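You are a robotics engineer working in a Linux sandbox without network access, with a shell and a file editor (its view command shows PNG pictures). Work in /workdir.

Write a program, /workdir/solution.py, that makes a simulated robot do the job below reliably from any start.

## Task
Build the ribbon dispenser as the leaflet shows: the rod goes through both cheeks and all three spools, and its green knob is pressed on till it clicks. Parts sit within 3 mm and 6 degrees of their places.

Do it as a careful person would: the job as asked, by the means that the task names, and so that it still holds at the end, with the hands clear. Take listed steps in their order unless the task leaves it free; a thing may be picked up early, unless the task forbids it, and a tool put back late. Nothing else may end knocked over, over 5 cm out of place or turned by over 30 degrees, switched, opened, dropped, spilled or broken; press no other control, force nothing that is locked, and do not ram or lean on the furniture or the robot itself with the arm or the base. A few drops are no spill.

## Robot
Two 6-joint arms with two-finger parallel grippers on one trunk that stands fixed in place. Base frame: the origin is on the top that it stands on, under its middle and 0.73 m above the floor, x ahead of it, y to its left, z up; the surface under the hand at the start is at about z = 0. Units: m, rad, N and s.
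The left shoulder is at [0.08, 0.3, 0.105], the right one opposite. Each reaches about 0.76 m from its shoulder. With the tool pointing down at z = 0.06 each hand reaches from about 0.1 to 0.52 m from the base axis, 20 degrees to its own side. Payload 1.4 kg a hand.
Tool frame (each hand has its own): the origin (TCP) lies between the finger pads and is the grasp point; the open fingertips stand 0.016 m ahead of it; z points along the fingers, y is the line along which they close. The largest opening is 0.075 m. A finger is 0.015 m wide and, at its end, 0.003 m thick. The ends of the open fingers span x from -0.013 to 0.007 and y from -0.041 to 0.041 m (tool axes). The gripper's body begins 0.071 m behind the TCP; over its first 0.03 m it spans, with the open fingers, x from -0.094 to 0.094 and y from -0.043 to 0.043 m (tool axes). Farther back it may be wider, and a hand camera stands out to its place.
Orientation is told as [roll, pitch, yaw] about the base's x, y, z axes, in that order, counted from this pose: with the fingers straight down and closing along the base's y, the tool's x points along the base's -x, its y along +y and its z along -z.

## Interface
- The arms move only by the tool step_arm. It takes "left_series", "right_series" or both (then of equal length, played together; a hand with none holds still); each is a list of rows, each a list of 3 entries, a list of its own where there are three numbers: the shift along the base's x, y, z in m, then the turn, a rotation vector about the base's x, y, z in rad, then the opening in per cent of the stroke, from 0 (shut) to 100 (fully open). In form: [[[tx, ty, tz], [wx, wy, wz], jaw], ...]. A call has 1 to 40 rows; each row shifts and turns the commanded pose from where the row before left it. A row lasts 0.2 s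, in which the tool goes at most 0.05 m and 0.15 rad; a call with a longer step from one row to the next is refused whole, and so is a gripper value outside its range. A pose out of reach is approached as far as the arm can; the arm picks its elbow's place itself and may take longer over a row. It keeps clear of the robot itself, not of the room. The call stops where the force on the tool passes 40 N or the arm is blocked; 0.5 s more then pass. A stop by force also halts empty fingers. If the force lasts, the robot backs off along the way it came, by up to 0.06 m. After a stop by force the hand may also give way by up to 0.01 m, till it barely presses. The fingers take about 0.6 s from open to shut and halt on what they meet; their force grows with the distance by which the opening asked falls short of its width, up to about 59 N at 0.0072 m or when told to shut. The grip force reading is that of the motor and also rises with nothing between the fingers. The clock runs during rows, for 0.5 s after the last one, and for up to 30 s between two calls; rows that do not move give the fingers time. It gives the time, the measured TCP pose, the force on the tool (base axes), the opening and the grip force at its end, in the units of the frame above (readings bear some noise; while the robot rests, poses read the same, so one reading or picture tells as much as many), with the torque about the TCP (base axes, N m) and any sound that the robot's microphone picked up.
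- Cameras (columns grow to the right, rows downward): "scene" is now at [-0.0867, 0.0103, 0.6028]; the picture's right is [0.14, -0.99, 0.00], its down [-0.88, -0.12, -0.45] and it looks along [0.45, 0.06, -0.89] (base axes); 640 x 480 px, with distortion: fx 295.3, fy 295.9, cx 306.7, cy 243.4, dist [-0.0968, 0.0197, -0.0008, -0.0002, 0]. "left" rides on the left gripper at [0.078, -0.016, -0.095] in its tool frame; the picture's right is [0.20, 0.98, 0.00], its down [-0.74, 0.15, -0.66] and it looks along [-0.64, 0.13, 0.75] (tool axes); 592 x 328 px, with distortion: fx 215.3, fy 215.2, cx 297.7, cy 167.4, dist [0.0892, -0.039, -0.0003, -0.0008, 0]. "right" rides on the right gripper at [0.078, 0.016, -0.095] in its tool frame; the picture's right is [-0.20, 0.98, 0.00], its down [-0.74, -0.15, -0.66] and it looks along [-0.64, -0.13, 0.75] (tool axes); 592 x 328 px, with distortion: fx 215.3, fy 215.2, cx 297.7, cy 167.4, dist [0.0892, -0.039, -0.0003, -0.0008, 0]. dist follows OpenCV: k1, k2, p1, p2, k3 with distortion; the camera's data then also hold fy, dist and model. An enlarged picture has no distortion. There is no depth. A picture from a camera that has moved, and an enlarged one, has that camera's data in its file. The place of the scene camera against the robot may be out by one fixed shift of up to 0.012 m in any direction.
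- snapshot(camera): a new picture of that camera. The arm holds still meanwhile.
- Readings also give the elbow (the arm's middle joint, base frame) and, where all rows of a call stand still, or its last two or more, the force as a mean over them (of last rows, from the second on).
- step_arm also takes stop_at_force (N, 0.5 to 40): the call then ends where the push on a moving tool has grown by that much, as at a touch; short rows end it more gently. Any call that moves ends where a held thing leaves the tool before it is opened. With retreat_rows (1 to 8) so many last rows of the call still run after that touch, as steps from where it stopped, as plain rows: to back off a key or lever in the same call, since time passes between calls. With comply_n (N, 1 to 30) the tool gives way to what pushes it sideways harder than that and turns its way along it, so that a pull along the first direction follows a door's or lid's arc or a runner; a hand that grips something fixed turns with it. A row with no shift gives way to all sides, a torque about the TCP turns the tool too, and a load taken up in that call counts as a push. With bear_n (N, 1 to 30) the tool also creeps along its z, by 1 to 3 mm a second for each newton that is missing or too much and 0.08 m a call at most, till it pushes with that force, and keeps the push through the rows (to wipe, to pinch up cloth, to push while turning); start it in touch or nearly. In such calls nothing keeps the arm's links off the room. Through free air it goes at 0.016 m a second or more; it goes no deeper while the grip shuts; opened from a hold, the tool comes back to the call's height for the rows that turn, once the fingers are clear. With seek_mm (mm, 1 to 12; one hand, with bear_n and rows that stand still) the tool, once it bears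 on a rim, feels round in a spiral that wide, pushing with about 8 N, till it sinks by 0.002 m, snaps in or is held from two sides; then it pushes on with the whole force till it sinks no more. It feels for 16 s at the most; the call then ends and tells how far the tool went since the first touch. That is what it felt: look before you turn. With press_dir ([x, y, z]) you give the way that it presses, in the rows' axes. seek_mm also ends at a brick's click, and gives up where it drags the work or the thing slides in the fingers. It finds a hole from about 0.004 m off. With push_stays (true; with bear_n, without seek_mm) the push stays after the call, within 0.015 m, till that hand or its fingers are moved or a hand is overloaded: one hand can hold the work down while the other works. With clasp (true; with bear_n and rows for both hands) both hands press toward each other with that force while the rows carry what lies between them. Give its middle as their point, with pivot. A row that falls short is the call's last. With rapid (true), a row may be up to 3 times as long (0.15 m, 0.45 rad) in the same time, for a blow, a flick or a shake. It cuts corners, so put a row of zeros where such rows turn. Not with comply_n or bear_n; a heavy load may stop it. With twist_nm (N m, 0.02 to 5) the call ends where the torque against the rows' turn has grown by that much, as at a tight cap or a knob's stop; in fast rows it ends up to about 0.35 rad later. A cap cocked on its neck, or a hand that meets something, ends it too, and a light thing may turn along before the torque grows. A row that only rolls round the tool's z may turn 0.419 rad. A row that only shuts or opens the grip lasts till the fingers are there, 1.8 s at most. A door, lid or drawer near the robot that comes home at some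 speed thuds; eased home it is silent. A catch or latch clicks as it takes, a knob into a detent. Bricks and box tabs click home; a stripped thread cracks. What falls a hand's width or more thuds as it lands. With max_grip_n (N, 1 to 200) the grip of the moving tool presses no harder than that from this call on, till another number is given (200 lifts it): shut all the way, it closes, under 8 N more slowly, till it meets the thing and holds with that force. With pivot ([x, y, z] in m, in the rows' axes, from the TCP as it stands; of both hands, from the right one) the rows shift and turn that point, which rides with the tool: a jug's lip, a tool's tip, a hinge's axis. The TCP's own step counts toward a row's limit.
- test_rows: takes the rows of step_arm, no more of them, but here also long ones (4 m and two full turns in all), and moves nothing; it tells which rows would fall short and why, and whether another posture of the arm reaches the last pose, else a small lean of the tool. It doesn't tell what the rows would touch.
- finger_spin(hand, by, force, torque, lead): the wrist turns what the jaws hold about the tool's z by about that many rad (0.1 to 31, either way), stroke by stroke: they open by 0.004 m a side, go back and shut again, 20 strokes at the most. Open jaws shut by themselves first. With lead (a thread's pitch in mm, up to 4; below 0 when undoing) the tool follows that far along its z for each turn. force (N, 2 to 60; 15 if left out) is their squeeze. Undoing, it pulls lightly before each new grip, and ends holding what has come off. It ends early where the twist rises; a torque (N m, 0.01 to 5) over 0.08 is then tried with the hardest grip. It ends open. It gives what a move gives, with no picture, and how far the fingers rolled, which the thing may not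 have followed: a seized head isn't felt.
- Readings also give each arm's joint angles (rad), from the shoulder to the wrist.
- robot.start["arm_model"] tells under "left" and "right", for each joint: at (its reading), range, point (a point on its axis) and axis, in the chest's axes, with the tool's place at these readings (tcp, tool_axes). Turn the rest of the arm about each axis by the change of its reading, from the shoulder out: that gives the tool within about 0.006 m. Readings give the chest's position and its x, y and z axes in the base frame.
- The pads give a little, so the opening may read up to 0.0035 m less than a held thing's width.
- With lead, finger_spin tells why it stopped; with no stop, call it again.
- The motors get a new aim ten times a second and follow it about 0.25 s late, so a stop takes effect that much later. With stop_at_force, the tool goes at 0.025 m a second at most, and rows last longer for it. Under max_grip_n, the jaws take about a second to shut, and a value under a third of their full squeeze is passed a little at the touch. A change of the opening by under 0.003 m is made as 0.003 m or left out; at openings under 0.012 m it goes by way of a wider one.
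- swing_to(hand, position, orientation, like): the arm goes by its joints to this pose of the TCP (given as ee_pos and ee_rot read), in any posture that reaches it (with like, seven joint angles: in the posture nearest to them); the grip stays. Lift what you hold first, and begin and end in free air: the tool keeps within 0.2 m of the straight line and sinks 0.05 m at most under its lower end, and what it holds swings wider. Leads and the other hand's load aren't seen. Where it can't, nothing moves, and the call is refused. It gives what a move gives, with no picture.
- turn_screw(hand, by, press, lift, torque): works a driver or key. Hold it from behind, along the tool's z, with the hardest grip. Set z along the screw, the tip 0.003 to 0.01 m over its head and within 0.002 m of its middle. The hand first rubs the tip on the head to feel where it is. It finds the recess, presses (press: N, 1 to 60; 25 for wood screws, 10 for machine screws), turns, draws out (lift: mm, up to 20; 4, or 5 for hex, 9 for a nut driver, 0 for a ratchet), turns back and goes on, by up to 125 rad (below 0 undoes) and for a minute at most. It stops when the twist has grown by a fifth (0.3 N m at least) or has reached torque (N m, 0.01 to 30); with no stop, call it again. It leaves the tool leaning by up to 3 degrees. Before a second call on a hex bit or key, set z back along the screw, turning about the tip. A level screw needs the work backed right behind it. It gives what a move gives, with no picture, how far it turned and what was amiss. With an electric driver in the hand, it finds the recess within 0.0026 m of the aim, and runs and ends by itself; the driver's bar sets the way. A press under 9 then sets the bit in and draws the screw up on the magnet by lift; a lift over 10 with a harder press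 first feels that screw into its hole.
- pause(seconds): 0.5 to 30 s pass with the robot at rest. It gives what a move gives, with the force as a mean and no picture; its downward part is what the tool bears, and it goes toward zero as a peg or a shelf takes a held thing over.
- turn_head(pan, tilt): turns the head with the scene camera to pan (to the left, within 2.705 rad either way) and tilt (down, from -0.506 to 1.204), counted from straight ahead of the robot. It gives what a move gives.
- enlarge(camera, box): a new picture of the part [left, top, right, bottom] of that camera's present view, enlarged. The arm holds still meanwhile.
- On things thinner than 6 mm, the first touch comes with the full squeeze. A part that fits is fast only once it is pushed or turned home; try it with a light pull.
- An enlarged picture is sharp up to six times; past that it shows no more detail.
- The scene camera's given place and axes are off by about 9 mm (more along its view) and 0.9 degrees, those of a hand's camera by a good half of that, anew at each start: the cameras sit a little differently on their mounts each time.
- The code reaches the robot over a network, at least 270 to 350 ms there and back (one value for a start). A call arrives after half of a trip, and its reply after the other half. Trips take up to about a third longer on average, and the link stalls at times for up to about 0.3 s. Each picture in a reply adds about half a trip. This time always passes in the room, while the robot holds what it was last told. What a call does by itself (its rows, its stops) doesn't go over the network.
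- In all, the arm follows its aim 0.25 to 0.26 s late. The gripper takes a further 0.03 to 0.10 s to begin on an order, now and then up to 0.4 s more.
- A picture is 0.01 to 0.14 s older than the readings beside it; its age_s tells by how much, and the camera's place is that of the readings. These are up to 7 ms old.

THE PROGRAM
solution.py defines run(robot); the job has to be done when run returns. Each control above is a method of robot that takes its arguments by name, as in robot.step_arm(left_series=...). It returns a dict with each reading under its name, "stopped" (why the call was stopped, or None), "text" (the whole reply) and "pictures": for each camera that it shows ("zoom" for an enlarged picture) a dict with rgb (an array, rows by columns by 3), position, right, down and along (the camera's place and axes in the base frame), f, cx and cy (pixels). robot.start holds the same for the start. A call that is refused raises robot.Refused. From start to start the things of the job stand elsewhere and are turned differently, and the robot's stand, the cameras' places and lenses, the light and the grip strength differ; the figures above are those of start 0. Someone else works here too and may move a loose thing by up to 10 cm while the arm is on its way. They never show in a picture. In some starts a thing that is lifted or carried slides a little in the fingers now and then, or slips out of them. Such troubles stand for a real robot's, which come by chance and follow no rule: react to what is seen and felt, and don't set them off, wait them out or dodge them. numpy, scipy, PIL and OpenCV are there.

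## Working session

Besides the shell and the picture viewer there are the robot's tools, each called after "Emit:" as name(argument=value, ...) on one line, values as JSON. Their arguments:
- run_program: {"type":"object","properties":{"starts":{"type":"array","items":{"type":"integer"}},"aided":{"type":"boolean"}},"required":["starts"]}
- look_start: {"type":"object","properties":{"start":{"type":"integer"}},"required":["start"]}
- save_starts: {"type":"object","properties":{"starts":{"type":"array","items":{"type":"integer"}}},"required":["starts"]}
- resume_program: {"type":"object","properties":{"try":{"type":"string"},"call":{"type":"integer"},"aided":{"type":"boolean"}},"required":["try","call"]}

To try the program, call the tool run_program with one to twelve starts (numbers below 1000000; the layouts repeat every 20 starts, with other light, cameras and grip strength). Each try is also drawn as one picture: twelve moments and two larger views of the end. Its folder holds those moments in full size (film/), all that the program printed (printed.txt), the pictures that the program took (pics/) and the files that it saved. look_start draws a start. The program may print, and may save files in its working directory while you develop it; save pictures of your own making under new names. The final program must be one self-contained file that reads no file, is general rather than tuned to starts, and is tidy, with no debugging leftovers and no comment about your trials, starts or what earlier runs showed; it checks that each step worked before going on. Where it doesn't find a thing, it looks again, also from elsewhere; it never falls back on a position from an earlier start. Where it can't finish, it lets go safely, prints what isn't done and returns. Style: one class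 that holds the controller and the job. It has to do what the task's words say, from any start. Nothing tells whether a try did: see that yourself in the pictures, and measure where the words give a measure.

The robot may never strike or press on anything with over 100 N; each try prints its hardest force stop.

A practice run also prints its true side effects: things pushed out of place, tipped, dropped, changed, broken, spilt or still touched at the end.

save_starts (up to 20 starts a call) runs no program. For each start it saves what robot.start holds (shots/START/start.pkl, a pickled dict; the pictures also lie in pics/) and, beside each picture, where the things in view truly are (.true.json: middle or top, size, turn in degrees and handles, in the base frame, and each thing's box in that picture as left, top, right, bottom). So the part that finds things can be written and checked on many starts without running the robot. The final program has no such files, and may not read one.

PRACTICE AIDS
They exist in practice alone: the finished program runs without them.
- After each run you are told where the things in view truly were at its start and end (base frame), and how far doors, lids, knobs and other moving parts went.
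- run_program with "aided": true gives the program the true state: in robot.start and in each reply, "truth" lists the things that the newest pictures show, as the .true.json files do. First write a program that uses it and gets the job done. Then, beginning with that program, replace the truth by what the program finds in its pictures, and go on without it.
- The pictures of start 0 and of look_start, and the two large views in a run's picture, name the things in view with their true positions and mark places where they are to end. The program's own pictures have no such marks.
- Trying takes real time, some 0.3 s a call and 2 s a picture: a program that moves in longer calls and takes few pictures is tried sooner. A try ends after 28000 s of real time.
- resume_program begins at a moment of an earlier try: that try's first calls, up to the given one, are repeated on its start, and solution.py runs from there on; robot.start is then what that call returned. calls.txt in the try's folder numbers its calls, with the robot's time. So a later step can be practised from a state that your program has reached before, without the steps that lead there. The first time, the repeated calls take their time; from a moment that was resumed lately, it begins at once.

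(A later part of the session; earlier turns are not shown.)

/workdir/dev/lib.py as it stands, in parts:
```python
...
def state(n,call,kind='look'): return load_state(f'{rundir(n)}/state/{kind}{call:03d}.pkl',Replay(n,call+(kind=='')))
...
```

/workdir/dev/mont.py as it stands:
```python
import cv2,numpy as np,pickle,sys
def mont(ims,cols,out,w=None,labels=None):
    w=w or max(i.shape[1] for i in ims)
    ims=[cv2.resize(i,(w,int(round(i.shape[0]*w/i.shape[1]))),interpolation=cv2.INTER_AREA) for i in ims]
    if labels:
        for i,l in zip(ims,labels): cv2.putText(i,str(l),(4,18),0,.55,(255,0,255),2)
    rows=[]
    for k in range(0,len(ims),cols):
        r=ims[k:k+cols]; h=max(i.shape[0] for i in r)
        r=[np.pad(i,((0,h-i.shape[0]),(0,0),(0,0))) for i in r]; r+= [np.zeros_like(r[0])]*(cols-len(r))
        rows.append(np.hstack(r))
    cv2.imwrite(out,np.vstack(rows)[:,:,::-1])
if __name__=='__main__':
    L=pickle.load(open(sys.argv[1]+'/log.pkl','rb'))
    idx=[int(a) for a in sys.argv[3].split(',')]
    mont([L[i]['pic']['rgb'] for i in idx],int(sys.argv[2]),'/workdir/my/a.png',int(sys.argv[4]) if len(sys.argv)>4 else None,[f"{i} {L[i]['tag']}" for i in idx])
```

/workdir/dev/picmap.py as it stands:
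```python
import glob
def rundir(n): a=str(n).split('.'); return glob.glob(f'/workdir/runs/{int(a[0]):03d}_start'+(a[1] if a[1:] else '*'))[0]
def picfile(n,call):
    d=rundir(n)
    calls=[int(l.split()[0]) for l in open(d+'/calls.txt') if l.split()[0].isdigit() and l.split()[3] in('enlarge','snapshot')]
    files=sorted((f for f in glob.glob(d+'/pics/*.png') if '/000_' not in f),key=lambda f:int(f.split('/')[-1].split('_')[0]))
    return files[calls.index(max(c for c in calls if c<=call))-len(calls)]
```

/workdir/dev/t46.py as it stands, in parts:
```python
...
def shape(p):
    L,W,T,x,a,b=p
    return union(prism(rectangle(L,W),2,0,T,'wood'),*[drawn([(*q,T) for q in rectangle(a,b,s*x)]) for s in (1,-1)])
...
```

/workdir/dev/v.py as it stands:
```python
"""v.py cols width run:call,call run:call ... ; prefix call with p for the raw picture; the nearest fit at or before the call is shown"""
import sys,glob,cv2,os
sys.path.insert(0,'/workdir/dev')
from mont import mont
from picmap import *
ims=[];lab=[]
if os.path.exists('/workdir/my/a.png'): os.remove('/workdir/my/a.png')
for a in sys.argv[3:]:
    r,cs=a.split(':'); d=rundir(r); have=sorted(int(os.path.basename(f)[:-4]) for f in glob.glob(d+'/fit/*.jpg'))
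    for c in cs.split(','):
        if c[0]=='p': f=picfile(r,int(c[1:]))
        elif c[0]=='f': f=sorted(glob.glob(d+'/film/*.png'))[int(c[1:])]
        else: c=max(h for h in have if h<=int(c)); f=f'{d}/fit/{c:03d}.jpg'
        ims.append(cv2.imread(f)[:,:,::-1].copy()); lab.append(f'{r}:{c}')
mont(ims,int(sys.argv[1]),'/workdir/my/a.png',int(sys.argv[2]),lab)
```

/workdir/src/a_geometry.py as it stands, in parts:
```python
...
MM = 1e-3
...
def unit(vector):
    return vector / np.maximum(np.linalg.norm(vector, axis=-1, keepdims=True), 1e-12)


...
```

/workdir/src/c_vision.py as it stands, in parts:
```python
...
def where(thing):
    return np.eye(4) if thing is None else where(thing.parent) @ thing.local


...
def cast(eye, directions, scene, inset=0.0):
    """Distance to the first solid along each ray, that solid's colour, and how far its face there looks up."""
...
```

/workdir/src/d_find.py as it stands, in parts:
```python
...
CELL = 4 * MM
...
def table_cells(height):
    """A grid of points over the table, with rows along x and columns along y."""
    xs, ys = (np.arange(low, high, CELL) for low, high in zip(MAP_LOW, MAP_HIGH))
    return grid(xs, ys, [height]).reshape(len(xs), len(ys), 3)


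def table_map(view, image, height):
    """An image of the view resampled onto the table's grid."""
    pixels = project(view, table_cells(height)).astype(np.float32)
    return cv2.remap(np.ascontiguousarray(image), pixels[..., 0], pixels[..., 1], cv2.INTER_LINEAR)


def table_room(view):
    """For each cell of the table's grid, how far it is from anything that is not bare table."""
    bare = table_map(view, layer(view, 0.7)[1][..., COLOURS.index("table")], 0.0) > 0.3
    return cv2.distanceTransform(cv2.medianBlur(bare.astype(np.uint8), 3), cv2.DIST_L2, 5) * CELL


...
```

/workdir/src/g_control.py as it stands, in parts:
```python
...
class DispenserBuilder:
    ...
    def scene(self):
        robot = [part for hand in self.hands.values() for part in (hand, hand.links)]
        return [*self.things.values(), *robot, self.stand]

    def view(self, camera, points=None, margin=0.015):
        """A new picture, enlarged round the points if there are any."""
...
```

```bash
cd /workdir && awk -F'[][ ]' '$2>=193 && $2<=260' runs/043_start200/log.txt | grep -vE "   hand|   sag|  test" | sed -E 's/ +/ /g' | cut -c1-210 | grep -vE "^\[[0-9]+ [0-9]+\] step" | head -60; echo; awk -F'[][ ]' '$2>=472 && $2<=560' runs/043_start200/log.txt | grep -vE "   hand|   sag|  test" | sed -E 's/ +/ /g' | cut -c1-170 | grep -vE "fit s[0-9]+ " | head -70
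```

```text
[193 355] loose blue [-0.82 0.81 -0.81 0.81 -0.81 0.81 0.81 0.81]
[193 355] fit s193 blue:84(-1.6 -0.0 0.6 t166) 0.8165514012638253
[193 355] FOUND blue scene 0.82 None [343.41 116.96 25.58] [ 0.97 0.23 -0.05] (-1.6 -0.0 0.6 t166)
[194 355] lock base [961, 957]
[194 355] fit s194 base:92(-1.3 0.5 -0.5 y-0.0) c1:92(-1.1 0.5 0.1 y0.3) c2:95(-0.4 0.3 0.2 y-0.2) red:68(-0.8 -0.1 0.0) yellow:80(-1.6 0.2 -0.0)
[195 355] lock rod rest [651, 649]
[195 355] fit s195 rod rest:80(-1.3 0.3 -0.1 y-0.3) rod:69(2.4 -3.1 -3.7) knob:94(-0.9 0.2 0.2)
[196 355] lock rack [318, 318]
[196 355] fit s196 rack:99
[197 355] lock spool rest [394, 393]
[197 355] fit s197 spool rest:94
[198 355] lock blue [207, 206]
[198 355] fit s198 blue:85(-1.6 -0.0 0.6 t166)
[198 355] CHECKPOINT blue
[200 355] carry blue left 7.319185050462805 grip 5 0.075
[204 384] lock spool rest [51, 51, 51]
[204 384] lock blue [0, 0, 0]
[204 384] lock left hand [383, 383, 188]
[204 384] lock blue [138, 138]
[204 384] fit s203,l204 spool rest:69,94(-1.6 -0.0 -0.0 y-0.3) blue:-,93(-1.1 -0.5 0.7 t166)
[206 389] lock left hand [127, 127]
[206 389] fit l206 blue:95(-1.7 -1.0 0.7 t166)
[209 396] grasp blue (5.4 -0.5 4.6 | 0.0 -1.4 0.5) -12.67793860248765
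[217 414] lock base [555, 544, 409]
[217 414] lock left hand [106, 106, 47]
[217 414] lock right hand [370, 369, 69]
[217 414] lock blue [276, 272, 271, 271, 271, 245]
[217 414] fit s215,l216,r217 base:95,-,97(-1.3 0.4 -0.5 y-0.0) c1:90,91,46(-0.6 0.1 0.2 y-0.0) c2:92,-,97(-1.2 0.4 0.2 y-0.0) red:64,52,16(-0.8 0.5 -0.2) yellow:100,18,53(-1.3 0.3 -0.2) blue:67,0,81(-0.5 -0.5 -
[222 426] lock base [359, 359]
[222 426] lock left hand [67, 64]
[222 426] lock right hand [351, 351]
[222 426] lock blue [156, 156, 156, 156, 155, 152]
[222 426] fit s220,l221,r222 base:90,-,100(-1.4 0.2 -0.5 y0.0) c1:89,89,46(-0.6 0.1 0.2 y0.0) c2:92,-,91(-1.1 0.1 0.2 y0.1) red:-,-,36(-0.9 0.2 -0.1) yellow:-,-,33(-1.3 0.2 -0.0) blue:39,-,78(-0.8 -0.2 0.4)
[222 426] SEAT blue (0.8 -0.4 5.4 | -0.8 0.2 0.0)
[226 433] lock base [471, 468]
[226 433] lock left hand [103, 103, 85]
[226 433] lock right hand [349, 345]
[226 433] lock blue [180, 180, 180, 180, 177, 177]
[226 433] fit s224,l225,r226 base:90,95,97(-1.5 -0.2 -0.5 y-0.0) c1:95,81,44(-0.7 0.6 0.2 y0.1) c2:96,-,93(-1.3 -0.2 0.2 y0.0) red:65,34,42(-1.0 -0.1 -0.3) yellow:0,9,3(0.6 -1.2 -27.0 t89) blue:37,6,73(-1.0 0.3
[231 444] lock base [360, 360]
[231 444] lock left hand [66, 66]
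[231 444] lock right hand [351, 348]
[231 444] lock blue [153, 153, 153, 153, 153, 153]
[231 444] fit s229,l230,r231 base:91,-,100(-1.4 -0.4 -0.5 y-0.0) c1:94,85,52(-0.5 0.5 0.1 y-0.0) c2:91,-,94(-1.3 -0.5 0.2 y-0.0) red:-,-,29(-0.9 -0.4 -0.1) yellow:-,-,35(-1.3 0.6 0.0) blue:39,-,72(-1.1 -0.1 0.2
[231 444] SEAT blue (0.6 -0.7 4.2 | -0.9 -0.1 -0.7)
[235 452] lock base [469, 469]
[235 452] lock left hand [94, 85, 82]
[235 452] BLIND fit l234 base:100(-1.3 -0.2 -0.5 y-0.1) c1:77(-0.4 0.7 0.2 y-0.2) c2:-(-1.2 -0.2 0.1 y-0.1) red:31(-0.8 -0.1 -0.2) yellow:3(-0.2 -0.2 -30.0 t88)
[235 452] lock right hand [350, 349]
[235 452] lock blue [183, 183, 183, 183, 183, 183]
[235 452] fit s233,r235 base:88,95(-1.3 -0.2 -0.5 y-0.1) c1:96,44(-0.4 0.7 0.0 y0.1) c2:97,94(-1.2 -0.2 0.2 y-0.0) red:65,45(-0.9 -0.0 -0.1) yellow:0,6(-0.1 -0.2 -30.0 t88) blue:36,76(-0.7 0.1 -0.1)
[240 462] lock base [370, 364]
[240 462] lock left hand [71, 70]
[240 462] lock right hand [343, 343]
[240 462] lock blue [136, 136, 136, 136, 136, 136]
[240 462] fit s238,l239,r240 base:89,-,99(-1.5 -0.3 -0.5 y-0.0) c1:88,86,52(-0.6 0.6 0.2 y0.0) c2:97,-,96(-1.2 -0.4 0.2 y-0.1) red:23,-,27(-1.0 -0.1 -0.1) yellow:-,-,25(-1.4 -0.3 0.0) blue:41,-,68(-1.2 0.3 0.3)
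[240 462] SEAT blue (0.6 -0.5 3.3 | -0.2 -0.0 0.3)
[244 469] lock base [473, 467]
[244 469] lock left hand [97, 93]
[244 469] lock right hand [335, 334]

[472 852] loose rod [ 0.82 0.82 -0.82 0.82 -0.82 0.81 0.81 -0.81]
[472 852] FOUND rod scene 0.82 None [ 420.46 -131.27 12.21] [ 0.03 0.95 -0.32] (-1.8 -0.2 0.7 t93)
[473 852] lock base [1245, 1236]
[474 852] lock rod rest [452, 448]
[475 852] lock rod [260, 259]
[476 852] lock rack [319, 319]
[477 852] lock spool rest [458, 458]
[477 852] CHECKPOINT rod
[513 852] station rod right None [ 360. -370. 12.4] [-0.26 -0.96 0.05] [4.28 4.74 4.75 4.85 4.97 5.02]
[513 852] carry rod right 1.3430766287774016 grip 2 0.032
[514 905] step 14 r [ 396.7 -115.3 75.6] F[0.9 1.1 3.6] g74.7/0 
[515 907] step 6 r [ 395.8 -115.4 75.1] F[0.3 0.3 2.3] g74.7/0 
[517 907] lock rod [277, 276]
[517 907] lock right hand [175, 175, 26]
[517 907] fit s516,r517 rod:85,93(-1.5 -0.2 -0.1 t93)
[518 912] step 9 r [ 399.8 -106.2 36.8] F[-2.9 0.6 6.1] g31.8/0 
[519 912] lock right hand [173, 172]
[519 912] fit r519 rod:93(-1.6 -1.0 0.0 t93)
[520 915] step 6 r [ 398.9 -106.2 35.4] F[-3.6 0.6 4. ] g31.8/0 
[521 917] step 5 r [ 399.5 -106. 31.8] F[-4.8 -0.3 5.8] g31.8/0 
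[522 920] step 13 r [ 397.1 -110.2 31.5] F[2. 2.1 0.6] g31.8/0 
[522 920] grasp rod (-0.6 0.6 8.1 | 0.2 0.1 0.2) -12.001737684246581
[523 922] step 1 {'max_grip_n': 200} r [ 397.5 -109.3 34.9] F[-0.1 0.6 0.8] g0.0/46 
[523 922] TROUBLE RuntimeError('the fingers missed the rod') 
[523 922] CHECKPOINT trouble
[524 923] step 2 r [ 396.9 -109.2 32.5] F[-0.8 0.8 -0.8] g0.0/45 
[525 925] step 1 r [ 397. -109.1 32.9] F[-0.1 0.4 -0.5] g8.1/0 
[526 926] step 4 r [ 396.4 -108.8 73.9] F[-4.4 -2.5 -1.3] g8.1/0 
[527 930] step 13 r [ 213.5 -402.5 130.4] F[ 2.2 0.1 -0.4] g8.1/0 
[528 931] step 2 l [219. 406.1 136.4] F[-0.6 -0.3 -1.1] g69.6/0 
[529 932] step 1 l [219.1 406. 136.4] F[-0.5 -0.2 -0.6] g74.4/0 
[530 934] step 4 l [218.6 404.2 182. ] F[-1.4 -0.1 -1. ] g74.4/0 
[531 936] step 4 l [212. 410.4 133.8] F[0.2 0.6 1.8] g74.4/0 
[532 936] lock base [1245, 1243]
[533 936] lock rod rest [454, 452]
[534 936] lock rod [210, 149, 10]
[535 936] lock rack [319, 319]
[536 936] lock spool rest [459, 459]
[536 936] CHECKPOINT rod
[554 936] station rod right None [ 360. -370. 12.4] [-0.26 -0.96 0.05] [4.62 4.71 5.34 5.36 5.52 5.56]
[554 936] carry rod right 1.584412041746611 grip 10 0.032
[555 955] step 17 r [388.1 -81.1 73.8] F[5.1 3.8 1.4] g75.0/0 
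[556 957] step 6 r [387. -80.7 71.9] F[-0.1 -1. 0.5] g75.0/0 
[558 957] lock rod [285, 284]
[558 957] lock right hand [184, 183, 28]
[558 957] fit s557,r558 rod:87,91(-0.8 -0.0 -0.3 t93)
[559 962] step 9 r [387.2 -73.1 26.9] F[-2.4 -1.5 -0.4] g32.4/0 
[560 962] lock right hand [162, 161]
[560 962] fit r560 rod:77(-1.1 -0.4 -0.1 t93)
```

```bash
cd /workdir && python3 dev/v.py 3 480 43.200:193,p204,p206,p222,p226,p472,p517,p519,p560
```

```text
(no output)
```

View /workdir/my/a.png

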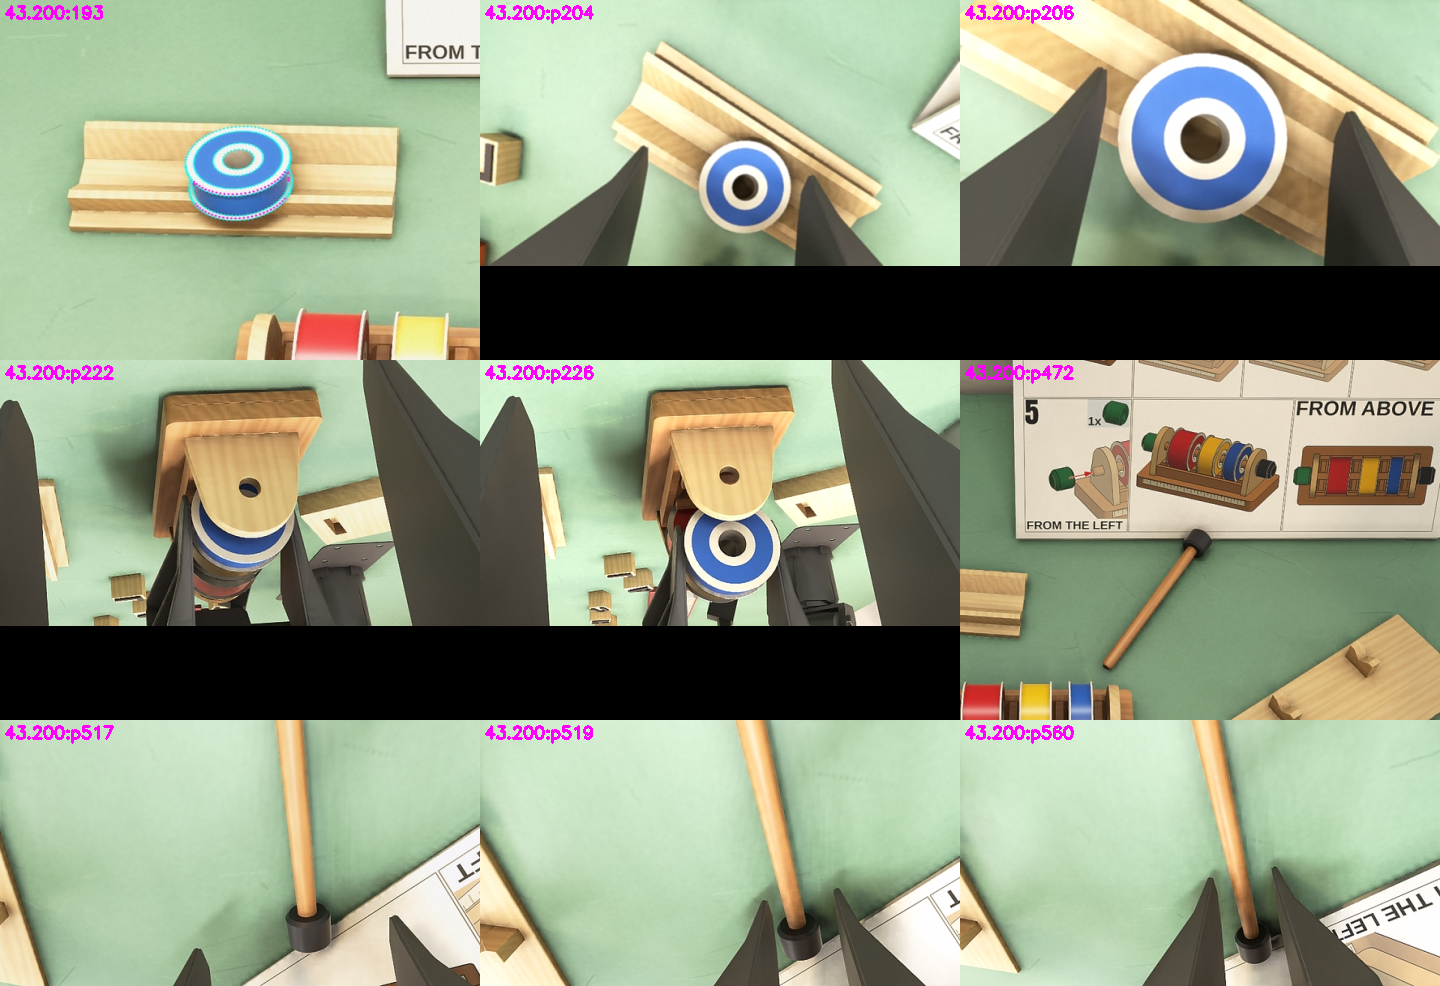

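```bash
cd /workdir && cat src/d_find.py
```

```text
# ---------------------------------------------------------------- finding things on the table

CELL = 4 * MM
MAP_LOW, MAP_HIGH = np.array([-0.08, -0.6]), np.array([0.6, 0.56])
DIRECTIONS = (rot(Z * np.arange(0, 180, 15)[:, None] * DEG) @ X)[:, :2]


def table_cells(height):
    """A grid of points over the table, with rows along x and columns along y."""
    xs, ys = (np.arange(low, high, CELL) for low, high in zip(MAP_LOW, MAP_HIGH))
    return grid(xs, ys, [height]).reshape(len(xs), len(ys), 3)


def table_map(view, image, height):
    """An image of the view resampled onto the table's grid."""
    pixels = project(view, table_cells(height)).astype(np.float32)
    return cv2.remap(np.ascontiguousarray(image), pixels[..., 0], pixels[..., 1], cv2.INTER_LINEAR)


def table_room(view):
    """For each cell of the table's grid, how far it is from anything that is not bare table."""
    bare = table_map(view, layer(view, 0.7)[1][..., COLOURS.index("table")], 0.0) > 0.3
    return cv2.distanceTransform(cv2.medianBlur(bare.astype(np.uint8), 3), cv2.DIST_L2, 5) * CELL


def peaks(heat, least, apart, count):
    """The cells of a map's peaks, the highest first."""
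    heat = heat.copy()
    for _ in range(count):
        cell = np.unravel_index(heat.argmax(), heat.shape)
        if heat[cell] > least:
            yield cell
        cv2.circle(heat, (int(cell[1]), int(cell[0])), apart, 0, -1)


def board_guesses(view, name):
    """Likely poses of a wooden board: rectangles of its size that are not table, with table round them."""
    tone, like = layer(view, 0.7)
    wood, table = like[..., COLOURS.index("wood")], like[..., COLOURS.index("table")]
    if name == "base":
        wood = wood * (0.6 + 0.4 * ramp(tone[..., 1], 0.33, 0.45))
    on_it = {"rod rest": ["green"], "rack": []}.get(name, list(SPOOLS))
    filled = np.max([wood] + [like[..., COLOURS.index(colour)] for colour in on_it], 0)
    filled, table = (table_map(view, image, 0.012) for image in (filled, table))
    half = np.array(BOARDS[name]) * MM
    offsets = np.stack(np.meshgrid(*[np.arange(-33, 34) * CELL] * 2, indexing="ij"), -1)
    yaws = np.arange(0, 180, 7.5) * DEG
    scores = []
    for yaw in yaws:
        beyond = (np.abs(offsets @ rot(Z * yaw)[:2, :2]) - half).max(-1)
        inner, rim = (mask / mask.sum() for mask in (beyond < 0, (beyond > 0.005) & (beyond < 0.02)))
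        scores.append(cv2.filter2D(filled, -1, inner) ** 2 * cv2.filter2D(table, -1, rim))
    best, which = np.max(scores, 0), np.argmax(scores, 0)
    return [frame([*(MAP_LOW + CELL * np.array(cell)), 0], rot(Z * yaws[which[cell]])) for cell in peaks(best, 0.08, 12, 5)]


def in_sight(view, scene):
    """For each cell of the table's grid, whether none of these things hides it."""
    cells, eye = table_cells(0.02), where(view.camera)[:3, 3]
    return (cast(eye, unit(cells - eye).reshape(-1, 3), scene)[0] > 2).reshape(cells.shape[:2])


def table_news(view, before, robot):
    """For each cell of the table's grid, whether a thing may have come there: it has changed or is out of sight."""
    same = ramp(contrast(layer(view, 0.7)[0] - layer(before, 0.7)[0]), 0.3, 0.1)
    return 1 - table_map(view, same, 0.02) * in_sight(view, robot)


def part_guesses(view, news, name, last, scene):
    """Likely places of a loose part: where its colour has newly turned up, the nearer to its last place the better."""
    colour, size = {"rod": ("black", 24), "knob": ("green", 24)}.get(name, ("wood" if name in CHEEKS else name, 54))
    cells, shown = table_cells(0.02), in_sight(view, [thing for thing in scene if thing.name not in BOARDS])
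    fresh = table_map(view, layer(view, 0.7)[1][..., COLOURS.index(colour)], 0.02) * news * shown
    heat = cv2.GaussianBlur(fresh, (0, 0), size * MM / 3 / CELL) / (1 + np.square((cells - last)[..., :2] / 0.15).sum(-1))
    return [cells[cell] for cell in peaks(heat, 0.02, 9, 6)]


def facings(name):
    """The directions, in a part's own frame, from which it looks different."""
    if name in CHEEKS:
        steps = np.arange(200)[:, None] + 0.5
        return rot(X * 137.508 * DEG * steps) @ rot(Z * np.arccos((steps / 200) ** 1.3)) @ X
    first, last, count = {"rod": (30, 150, 17), "knob": (0, 180, 16)}.get(name, (0, 90, 12))
    return rot(Z * np.linspace(first, last, count)[:, None] * DEG) @ X


def likelihood(name, axes):
    """A weight for a part's attitude: a cheek mostly lies flat, or stands on its tab or on a side."""
    ups = np.array([X, -X, Z, (0, 0.98, -0.2), (0, -0.98, -0.2)])
    return 1 - 0.18 * (name in CHEEKS) * ramp((ups @ axes[2, :3]).max(), np.cos(8 * DEG), np.cos(25 * DEG))


def edge_maps(spots, normals, size):
    """For each of DIRECTIONS, a map of how near the next of these edge points with about that normal is."""
    maps = np.ones((len(DIRECTIONS), size[1], size[0]), np.uint8)
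    which, points = np.nonzero(np.abs(DIRECTIONS @ normals.T) > 0.965)
    maps[which, spots[points, 1].astype(int), spots[points, 0].astype(int)] = 0
    return np.array([ramp(cv2.distanceTransform(image, cv2.DIST_L2, 3), 2.6, 0.4) for image in maps])


def unexplained_edges(view, thing, scene, cell):
    """Maps of the picture's edges that border on the thing's colours, less those that other things account for."""
    others, size = [other for other in scene if other is not thing], (view.size / cell).astype(int) + 1
    tone, like = layer(view, 1.2)
    slopes = np.array([cv2.Sobel(tone * np.float32([1, 2, 1.5]), -1, *order, scale=125) for order in ((1, 0), (0, 1))])
    coloured = like[..., [COLOURS.index(part.colour) for part in thing.shape.solids]].max(-1)
    rows, columns = np.nonzero(cv2.Canny(*slopes.astype(np.int16), 12, 24, L2gradient=True) *
                               (cv2.dilate(coloured, np.ones((7, 7))) > 0.3))
    slopes = slopes[:, rows, columns]
    normals = unit(slopes[:, np.arange(len(rows)), np.square(slopes).sum(0).argmax(1)].T)
    found, known = edge_maps(np.c_[columns, rows] / cell, normals, size), visible_edges(view, others, others, 3, 2000)
    found *= 1 - 0.7 * edge_maps(known.pixels / cell, known.normal, size)
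    clutter = np.array([cv2.GaussianBlur(image, (0, 0), 8) for image in found])
    return found - np.maximum(clutter + 0.1, 0.3)


def outline_matches(view, thing, scene, spot, count):
    """The poses round a spot in which a part's edges best match those of the picture, from all sides and turns."""
    eye, long = where(view.camera)[:3, 3], thing.name == "rod"
    sight, scale = unit(spot - eye), view.focal[0] / apply(inverse(where(view.camera)), spot)[2]
    cell, span = scale * (0.8 if thing.name in ("rod", "knob") else 1.3) * MM, 64
    maps = np.pad(unexplained_edges(view, thing, scene, cell), ((0, 0), (span, span), (span, span)))
    windows, matches = np.lib.stride_tricks.sliding_window_view(maps, (span, span), (1, 2)), []
    for facing in facings(thing.name):
        attach(thing, None, frame(spot, turn_between(facing, -sight)), TUMBLED)
        edges = visible_edges(view, [thing], [thing], 3, 200)
        edges.weight = 1 / np.exp(-np.square((edges.pixels[:, None] - edges.pixels) / (2 * cell)).sum(-1)).sum(1)
        lines = rays(view, np.stack([edges.pixels, edges.pixels + edges.normal[:, ::-1] * [1, -1]]))
        for spin in rot(sight * np.arange(0, 360, 1 if long else 6)[:, None] * DEG):
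            axes = spin @ thing.local[:3, :3]
            if long and abs(axes[2, 0]) > 0.5:
                continue
            pixels, onward = project(view, eye + lines @ spin.T)
            corner = np.clip((pixels / cell).astype(int) + span // 2, 0, np.array(windows.shape[2:0:-1]) - 1)
            which = np.abs((onward - pixels) @ DIRECTIONS.T).argmin(1)
            scores = np.tensordot(np.float32(edges.weight), windows[which, corner[:, 1], corner[:, 0]], 1)
            matches.append((scores.max() * likelihood(thing.name, axes), divmod(scores.argmax(), span), axes))
    poses = []
    for _, (row, column), axes in sorted(matches, key=lambda match: -match[0]):
        way = rays(view, project(view, spot) + cell * (np.array([column, row]) - span // 2))
        pose = frame(eye + way * np.linalg.norm(spot - eye), turn_between(sight, way) @ axes)
        if all(np.linalg.norm(twist_to(pose, other) * np.repeat([20, 1], 3)) > (0.12 if long else 0.4) for other in poses):
            poses.append(pose)
        if len(poses) == count:
            break
    return poses


def ground(thing, eye, scene, most_pitch, in_front):
    """Slides and pitches a thing along the lines of sight till it rests: as low as it can, or in front of all else."""
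    sight, others, rests = thing.local[:3, 3] - eye, [other for other in scene if other is not thing], []
    for pitch in range(-most_pitch, most_pitch + 1, 2):
        pose = nudge(thing.local, np.r_[0, 0, 0, unit(np.cross(sight, thing.local[:3, 0])) * pitch * DEG])
        points = apply(pose, thing.shape.edges[::3, :3])
        for rise in np.arange(0, 60, 1.5)[::-1 if in_front else 1] * MM - points[:, 2].min():
            shift = sight * rise / sight[2]
            overlap = max(-clearance(points + shift, others), 0)
            rests.append((points[:, 2].mean() + rise + 1.5 * overlap ** 2 / MM, nudge(pose, np.r_[shift, 0, 0, 0])))
            if overlap > 3 * MM if in_front else overlap < MM:
                break
    thing.local = thing.expected = min(rests, key=lambda rest: rest[0])[1]


def fit_quality(view, thing, scene, before=None):
    """How surely a fitted part is there: its own edges speak for it, those that it should hide against it.

    Edges that other things have in the same place do not count, nor do those that an earlier view had too."""
    eye, others = where(view.camera)[:3, 3], [other for other in scene if other is not thing]
    own, known = weighted(visible_edges(view, [thing], scene, 3)), visible_edges(view, others, others, 3, 2000)
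    apart = own.pixels[:, None] - known.pixels
    borrowed = ((np.abs((apart * known.normal).sum(-1)) < 3) & (np.linalg.norm(apart, axis=-1) < 8)
                & (np.abs(own.normal @ known.normal.T) > 0.95)).any(1)
    if before is not None and before.camera is view.camera:
        earlier = SimpleNamespace(**{**vars(own), "pixels": project(before, own.points)})
        borrowed |= (edges_met(*find_edges(before, earlier, 2)) > 0.5) & (own.sides == 0).any(1)
    hidden = cast(eye, unit(known.points - eye), [thing], MM)[0] < np.linalg.norm(known.points - eye, axis=1)
    weight = own.weight * np.where(own.sides[:, 0] == own.sides[:, 1], 0.6, 1)
    weight = weight * ~borrowed * len(weight) / (weight.sum() + 1e-9)
    support, doubt = (edges_met(*find_edges(view, edges, 2.5)) for edges in (own, known))
    return (support @ weight - doubt @ hidden) / (weight.sum() + 15)


def fit_loose(view, before, thing, scene, spot):
    """Tries a loose part round a spot in all ways in which it can lie; gives the best fit's quality and pose."""
    eye, fits, long = where(view.camera)[:3, 3], [], thing.name == "rod"
    for seed, start in enumerate(outline_matches(view, thing, scene, spot, 12) + [None] * 8):
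        thing.local = start if start is not None else fits[2 * (seed % 2)].pose
        in_front = start is None and seed % 4 > 1
        ground(thing, eye, scene, 16 * (long and start is None), in_front)
        if start is None:
            search([view], [thing], scene, thing, TUMBLED / (2, 3)[long], (7, 5, 3), seed)
        else:
            refine([view], [thing], scene, (8, 6), [thing])
        for _ in range(2):
            ground(thing, eye, scene, 6 * long, in_front)
            refine([view], [thing], scene, free=[thing])
        shown, whole = (len(visible_edges(view, [thing], others, 3).points) + 1 for others in (scene, [thing]))
        edge_on = (thing.name in CHEEKS) * ramp(abs(unit(apply(inverse(thing.local), eye))[0]), 0.2, 0.1)
        quality = fit_quality(view, thing, scene, before) * (shown / whole) ** 0.5 - 0.22 * edge_on
        fits.append(SimpleNamespace(quality=quality, pose=thing.local, in_front=in_front))
        fits.sort(key=lambda fit: -fit.quality * likelihood(thing.name, fit.pose))
    note("   loose", thing.name, np.array([fit.quality * (1 - 2 * fit.in_front) for fit in fits[:8]]))
    thing.local = fits[0].pose
    ground(thing, eye, scene, 10 * long, fits[0].in_front)
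    return fits[0].quality, thing.local
```

```bash
cd /workdir && cat src/f_plan.py; cat dev/lib.py; cat dev/t74.py
```

```text
# ---------------------------------------------------------------- where parts wait and where they go

ON_TABLE = slack((3, 3, 0.2), (0.1, 0.1, 2))
SHIFTED = slack((10, 10, 0), (0, 0, 5))
IN_SLOT = slack(0.4, (0.7, 2, 0.7))
IN_BAY = slack(0.5, (0, 1, 1))
IN_TROUGH = slack((5, 1, 1), (0, 2, 2))
IN_HOLES = slack((3, 0.5, 0.5), (0, 0.3, 0.3))
ROD_GUIDED = slack((1.2, 0.5, 0.5), (0, 0.7, 0.2))
TUMBLED = slack(3, 10)
UNSIGHTED = slack(8, 3)
MOST_SAG = slack((5, 5, 12), 1.5)
WAITING = {"cheek 1": ("rack", (26, 0, 15 + HOLE), IN_SLOT), "cheek 2": ("rack", (-26, 0, 15 + HOLE), IN_SLOT),
           "red": ("spool rest", (56, 0, 36), IN_TROUGH), "yellow": ("spool rest", (-60, 0, 36), IN_TROUGH),
           "blue": ("spool rest", (-4, 0, 36), IN_TROUGH), "rod": ("rod rest", (79, 25, 23), IN_TROUGH),
           "knob": ("rod rest", (-70, -24, 22.3), IN_TROUGH)}
PLACES = {"cheek 1": -SLOT, "cheek 2": SLOT, **{colour: bay * MM for colour, (_, bay) in SPOOLS.items()},
          "rod": 0.081, "knob": -0.083}
SEATED = {name: IN_SLOT if name in CHEEKS else IN_BAY if name in SPOOLS else IN_HOLES for name in PLACES}
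MOST_STEPS, MOST_SETBACKS = 30, 14
WORK_SPOT, WORK_YAW = np.array([0.22, 0.02]), -90 * DEG
MEETING_SPOT = np.array([0.29, 0.0, 0.17])
HOVER = 0.035
BARRED_ZONES = np.array([0.11, 0.15, 0.15])     # no hand gets nearer to the head's pole or to the two shoulders
HOLES = ((75, 63), (54, 42), (23, 11), (-14, -26), (-57, -69))     # the rod's tip before and behind each (mm)
PECKS = ((0, 0), (0, 0), (0, -1.3), (0, 1.3), (-1.3, 0), (1.3, 0), (0, -2.8), (0, 2.8), (-2.8, 0), (2.8, 0))


def raised(pose, height):
    return nudge(pose, [0, 0, height, 0, 0, 0])


def backed(tool, length):
    """A tool's pose drawn back from a part: in free air along its fingers, else upward between their planes."""
    way = -tool[:3, 2] if tool[2, 3] > 0.11 else unit(Z - tool[2, 1] * tool[:3, 1])
    return nudge(tool, np.r_[length * way, 0, 0, 0])


def level(pose):
    """The pose of a board that has come to lie flat on the table."""
    return frame(pose[:3, 3] * [1, 1, 0], rot(Z * heading(pose[:3, 0])))


def lay(part):
    """Lets a part lie loose where it is; its height is known better than its place."""
    pose, turned = where(part), part.name not in CHEEKS
    pose = pose @ frame(axes=rot(X * np.arctan2(-pose[2, 1], pose[2, 2]) * turned))
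    attach(part, None, pose, slack(0.4 + 4 * (1 - np.abs(pose[2, :3])) ** 2, (0 if turned else 3, 3, 3)))


def grips(name):
    """Ways to hold a part: the tool's pose in the part's frame. The final ones serve to fit the part.

    The first family of each part suits it as it waits in its holder, the others as it may lie after a fall."""
    def family(yaws, tilts, spot, pad, width, final, cost=0.0, play=0.7, rolls=(0,)):
        turns = [tool_axes(yaw, tilt) for yaw in yaws for tilt in tilts]
        return [SimpleNamespace(pose=frame(axes=rot(X * roll * DEG)) @ frame((spot - axes @ pad) * MM, axes), cost=cost,
                                width=width * MM, final=final, play=play, tilt=35 * (final and name in ("rod", "knob")))
                for roll in rolls for axes in turns]
    faces, sides = (90, -90), (0, 180)
    if name == "base":
        return family(sides, (0, 15), (0, 0, PLATE + 3), (3, 0, 16), 54, True)
    if name in CHEEKS:
        return family((90,), (-20, -10, 0, 10, 20, 30), (0, 0, 12), (-3, 0, 3), 8, True) + \
            family((90,), (-55, -35, 45, 60), (0, 0, 10), (-3, 0, 3), 8, True, 1) + \
            family((90,), (-80, -102, -122, -140), (0, -14, -19), (-3, 0, 5), 8, False) + \
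            family((90,), (70, 102, 122, 140), (0, 14, -19), (-3, 0, 5), 8, False) + \
            family((90,), (180,), (0, 0, -25), (-3, 0, 5), 8, False) + \
            family((0,), (-90, -110), (0, 0, -35.5), (6, 0, 13.2), 40, False, 0, 3) + \
            family((0,), (-125,), (0, 0, -35.5), (5, 0, 17.5), 40, False, 0.5, 3) + \
            family((0,), (-65,), (0, 0, -36.5), (6, 0, 13.7), 40, False, 0, 3) + \
            family((0,), (115,), (0, 0, -36.5), (1, 0, 15.8), 40, False, 0.5, 3) + \
            [grip for tilt, pad in ((0, (1, 0, 13.2)), (25, (3, 0, 15)), (-20, (-2, 0, 13.3)), (-35, (-3.5, 0, 12.2)))
             for grip in family((0,), (tilt - 90, tilt + 90), (0, 8.9, 0), pad, 65, False, 1, 3, (-45, -90, -135))]
    if name in SPOOLS:
        return family((90,), (0,), (0, 0, 15), (-2, 0, 0), SPOOLS[name][0], True) + \
            family((0,), (-48, -25, 0), (0, 0, 0), (2, 0, 11), 53, True, 2, 3) + \
            family((0,), (25, 52), (0, 0, 0), (-3, 0, 8), 53, True, 2, 3) + \
            family((0,), (55, 70, 90, 110, 130), (0, 0, 0), (0, 0, 10), 53, False, 0, 3)
    if name == "rod":
        return family((180,), (35,), (2, 0, 0), (1, 0, 8), 24, True) + \
            [grip for x in (30, 55, 80) for grip in family(sides, (-20, 0, 20, 35), (-x, 0, 0), (1, 0, 12), 10, False, x / 40)]
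    return family((0,), (35,), (-2, 0, 1), (2, 0, 10), 24, True) + \
        family(faces, (0,), (0, 0, 0), (0, 0, 10), 22, False) + \
        family(sides, (-43, -15, 0, 20, 47), (0, 0, 0), (0, 0, 10), 24, False)


def equivalents(name, pose):
    """The poses in which a part looks the same."""
    if name in CHEEKS:
        return [pose, pose @ frame(axes=rot(Z * np.pi))]
    if name == "base":
        return [pose]
    turns = [pose @ frame(axes=rot(X * turn)) for turn in np.arange(0, 360, 10) * DEG]
    return turns + [turn @ frame(axes=rot(Z * np.pi)) for turn in turns] * (name in SPOOLS)


def holder_places(name):
    """Poses on the holders into which a part can be lowered."""
    holder, place, _ = WAITING[name]
    places = [(holder, place, 0)]
    if name == "knob":
        places += [("rack", (x, 0, 26.2), yaw) for x in (-26, 26) for yaw in (90, -90)]
    return [(holder, frame(np.array(place) * MM, rot(Z * yaw * DEG))) for holder, place, yaw in places]


def table_places(name, points):
    """Poses on the table from which a part with these points may suit a hand, the handiest first."""
    if name == "rod":
        handy, ways = (0.3, -0.2), [(Y * -2.6, yaw) for yaw in (-105, -135, -80)]
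    elif name == "knob":
        handy, ways = (0.33, 0.05), [(Y * 0, yaw) for yaw in (-70, -40, -100)]
    else:
        handy, ways = (0.28, 0), [(Y * 90, 0), (Y * 0, 45), (Y * 0, -45)]
    turns = [rot(Z * yaw * DEG) @ rot(lean * DEG) for lean, yaw in ways]
    spots = grid(np.arange(0.12, 0.45, 0.03), np.arange(-0.4, 0.3, 0.03))
    spots = spots[np.argsort(np.linalg.norm((spots - handy) * [1, 0.6], axis=1))]
    return [frame((*spot, -(points @ turn[2]).min()), turn) for spot in spots for turn in turns]


def meetings(side):
    """Poses in which the hand of this side may hold a part out to the other one."""
    return np.array([frame(MEETING_SPOT, tool_axes(-side * yaw, tilt) @ rot(Z * roll * DEG))
                     for yaw, tilt, roll in grid((20, 50, 80, 110), (10, 30, 50, 70), range(-150, 151, 30))])


def hand_points(gap, camera):
    """Points spread through a hand, for testing what it would touch; all but the fingers get a margin."""
    hulls = [part.corners + 4 * MM * np.sign(part.corners - part.middle) * (part.middle[2] < -0.05)
             for part in hand_shape(gap, camera).solids]
    return np.vstack([(hull[:, None] * share + hull * (1 - share))[np.triu_indices(len(hull))]
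                      for hull in hulls for share in (0.3, 0.7)])


def board_gaps(spots, yaws, obstacles):
    """For the base at each spot and yaw, its distance to each obstacle (middle, yaw, half size, height)."""
    gaps = []
    for middle, yaw, half, _ in obstacles:
        offset, turn = spots - middle, yaws - yaw
        mixing = np.abs([np.cos(turn), np.sin(turn)])
        apart = [np.abs(offset[..., 0] * np.cos(along + k * np.pi / 2) + offset[..., 1] * np.sin(along + k * np.pi / 2))
                 - own[k] - other[0] * mixing[k] - other[1] * mixing[1 - k]
                 for along, own, other in ((yaws, np.array(BOARDS["base"]) * MM, half),
                                           (yaw, half, np.array(BOARDS["base"]) * MM)) for k in (0, 1)]
        gaps.append(np.max(np.broadcast_arrays(*apart), 0))
    return np.stack(gaps, -1)


def work_place(obstacles):
    """Where the base is free and lies across between the arms, with the knob's end on the left: x, y and yaw."""
    places = grid(np.arange(0.13, 0.33, 0.005), np.arange(-0.08, 0.12, 0.005), WORK_YAW + np.arange(-20, 21, 5) * DEG)
    room = board_gaps(places[:, :2], places[:, 2], obstacles).min(-1)
    cost = np.linalg.norm((places[:, :2] - WORK_SPOT) * [1, 1.5], axis=1) + 0.15 * np.abs(places[:, 2] - WORK_YAW)
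    return places[np.argmin(cost + 4 * np.maximum(0, 0.02 - room))]


def base_way(start, end, obstacles):
    """Places from start to end that keep the base off the obstacles, or else over the lowest; and their heights."""
    vias = grid(np.arange(0.1, 0.34, 0.02), np.arange(-0.16, 0.17, 0.02), [0, 0.15, 0.5], [0, 0.15, 0.5])
    turn = end[2] - start[2]
    stops = [np.broadcast_to(start, (len(vias), 3)), np.c_[vias[:, :2], start[2] + turn * vias[:, 2]],
             np.c_[vias[:, :2], end[2] - turn * vias[:, 3]], np.broadcast_to(end, (len(vias), 3))]
    ways = np.concatenate([np.linspace(a, b, 13, axis=1)[:, 1:] for a, b in zip(stops, stops[1:])], 1)
    gaps = board_gaps(ways[..., :2], ways[..., 2], obstacles)
    tops = np.array([obstacle[3] for obstacle in obstacles])
    length = np.linalg.norm(vias[:, :2] - start[:2], axis=1) + np.linalg.norm(vias[:, :2] - end[:2], axis=1)
    best = np.argmin((ramp(gaps, 0.025, -0.01) ** 2 * tops).sum((1, 2)) + 0.1 * length)
    return ways[best], ((gaps[best] < 0.008) * tops).max(-1)
import pickle,sys,time,glob,json,os
sys.path.insert(0,'/workdir/dev')
exec(compile(''.join(open(f).read() for f in sorted(glob.glob('/workdir/src/*.py')))+open('/workdir/dev/hooks.py').read(),'all','exec'))
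from mont import mont
from picmap import rundir,picfile
def pic(n,call):
    f=picfile(n,call)
    return dict(json.load(open(f[:-3]+'json')),rgb=cv2.imread(f)[:,:,::-1].copy(),call=call)
class Replay:
    def __init__(s,n,call): s.n,s.call=n,call
    def enlarge(s,camera,box=None):
        s.call+=1; p=pic(s.n,s.call-1); return dict(pictures={'zoom':p,camera:p})
    snapshot=enlarge
def state(n,call,kind='look'): return load_state(f'{rundir(n)}/state/{kind}{call:03d}.pkl',Replay(n,call+(kind=='')))
def trace(n):
    f=open(rundir(n)+'/trace.pkl','rb'); out=[]
    while f.peek(1): out.append(pickle.load(f))
    return out
from lib import *
for a in sys.argv[1:]:
    n,c=a.split(':'); j=state(n,int(c),''); j.grips={k:grips(k) for k in j.grips}; j.meets_body=lambda *a:False
    name=j.missing()[0]; p=where(j.things[name]); print(a,name,p[:3,3]/MM,p[2,:3],'z axis',p[:3,2])
    for t in sorted(j.takes(name,p,HANDS,False),key=lambda t:t.cost):
        tool=t.start@t.grip.pose; print('   ',t.hand,[g is t.grip for g in j.grips[name]].index(True),'%.1f'%t.cost,t.opening,tool[:3,3]/MM,tool[:3,2])
```

```bash
cd /workdir/dev && cat > t80.py <<'E'
from lib import *
def clutter_heights(view, scene):
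    cells, eye = table_cells(0), where(view.camera)[:3, 3]
    own = (cast(eye, unit(cells - eye).reshape(-1, 3), scene, 5 * MM)[0] < 2).reshape(cells.shape[:2])
    strange = (table_room(view) == 0) & ~own
    return 2.5 * CELL * cv2.distanceTransform(strange.astype(np.uint8), cv2.DIST_L2, 5)
ims=[]
for n in sys.argv[1:]:
    f=sorted(glob.glob(rundir(n)+'/state/[0-9]*.pkl'))[0]; j=state(n,int(f[-7:-4]),'')
    v=j.overview; t=time.time(); H=clutter_heights(v,j.scene()); print(time.time()-t, f[-7:], v.call)
    top=table_map(v,v.rgb,0.0); h=cv2.applyColorMap(np.uint8(np.clip(H/0.1,0,1)**.5*255),cv2.COLORMAP_INFERNO)
    ims.append(np.vstack([top[::-1,::-1,::-1],h[::-1,::-1]]))
cv2.imwrite('/workdir/my/a.png',cv2.resize(np.hstack(ims),None,fx=1.3,fy=1.3))
E
python3 t80.py 43.200 43.201 42.185 42.188; grep -n "def cast" -A16 ../src/c_vision.py ../src/a_geometry.py ../src/b_shapes.py | cut -c1-170 | head -24
```

```text
0.07318425178527832 036.pkl 36
0.04473614692687988 036.pkl 36
0.04310750961303711 036.pkl 36
0.04452228546142578 036.pkl 36
../src/c_vision.py:143:def cast(eye, directions, scene, inset=0.0):
../src/c_vision.py-144-    """Distance to the first solid along each ray, that solid's colour, and how far its face there looks up."""
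../src/c_vision.py-145-    depth, upward = np.full(len(directions), np.inf), np.ones(len(directions))
../src/c_vision.py-146-    colour = np.zeros(len(directions), int)
../src/c_vision.py-147-    for thing in scene:
../src/c_vision.py-148-        pose, solids = where(thing), thing.shape.solids
../src/c_vision.py-149-        origin, local = apply(inverse(pose), eye), directions @ pose[:3, :3]
../src/c_vision.py-150-        middles = np.array([part.middle for part in solids]) - origin
../src/c_vision.py-151-        passes = (middles @ local.T) ** 2 > ((middles ** 2).sum(1) - [part.radius ** 2 for part in solids])[:, None]
../src/c_vision.py-152-        for k in np.flatnonzero(passes.any(1)):
../src/c_vision.py-153-            near, planes = np.flatnonzero(passes[k]), solids[k].planes
../src/c_vision.py-154-            rate = local[near] @ planes[:, :3].T + 1e-12
../src/c_vision.py-155-            reach = -(planes[:, :3] @ origin + planes[:, 3] + inset) / rate
../src/c_vision.py-156-            face = np.where(rate < 0, reach, -np.inf).argmax(1)
../src/c_vision.py-157-            enter = reach[np.arange(len(near)), face]
../src/c_vision.py-158-            hit = (enter < np.where(rate >= 0, reach, np.inf).min(1)) & (enter > 0) & (enter < depth[near])
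../src/c_vision.py-159-            depth[near[hit]] = enter[hit]
```

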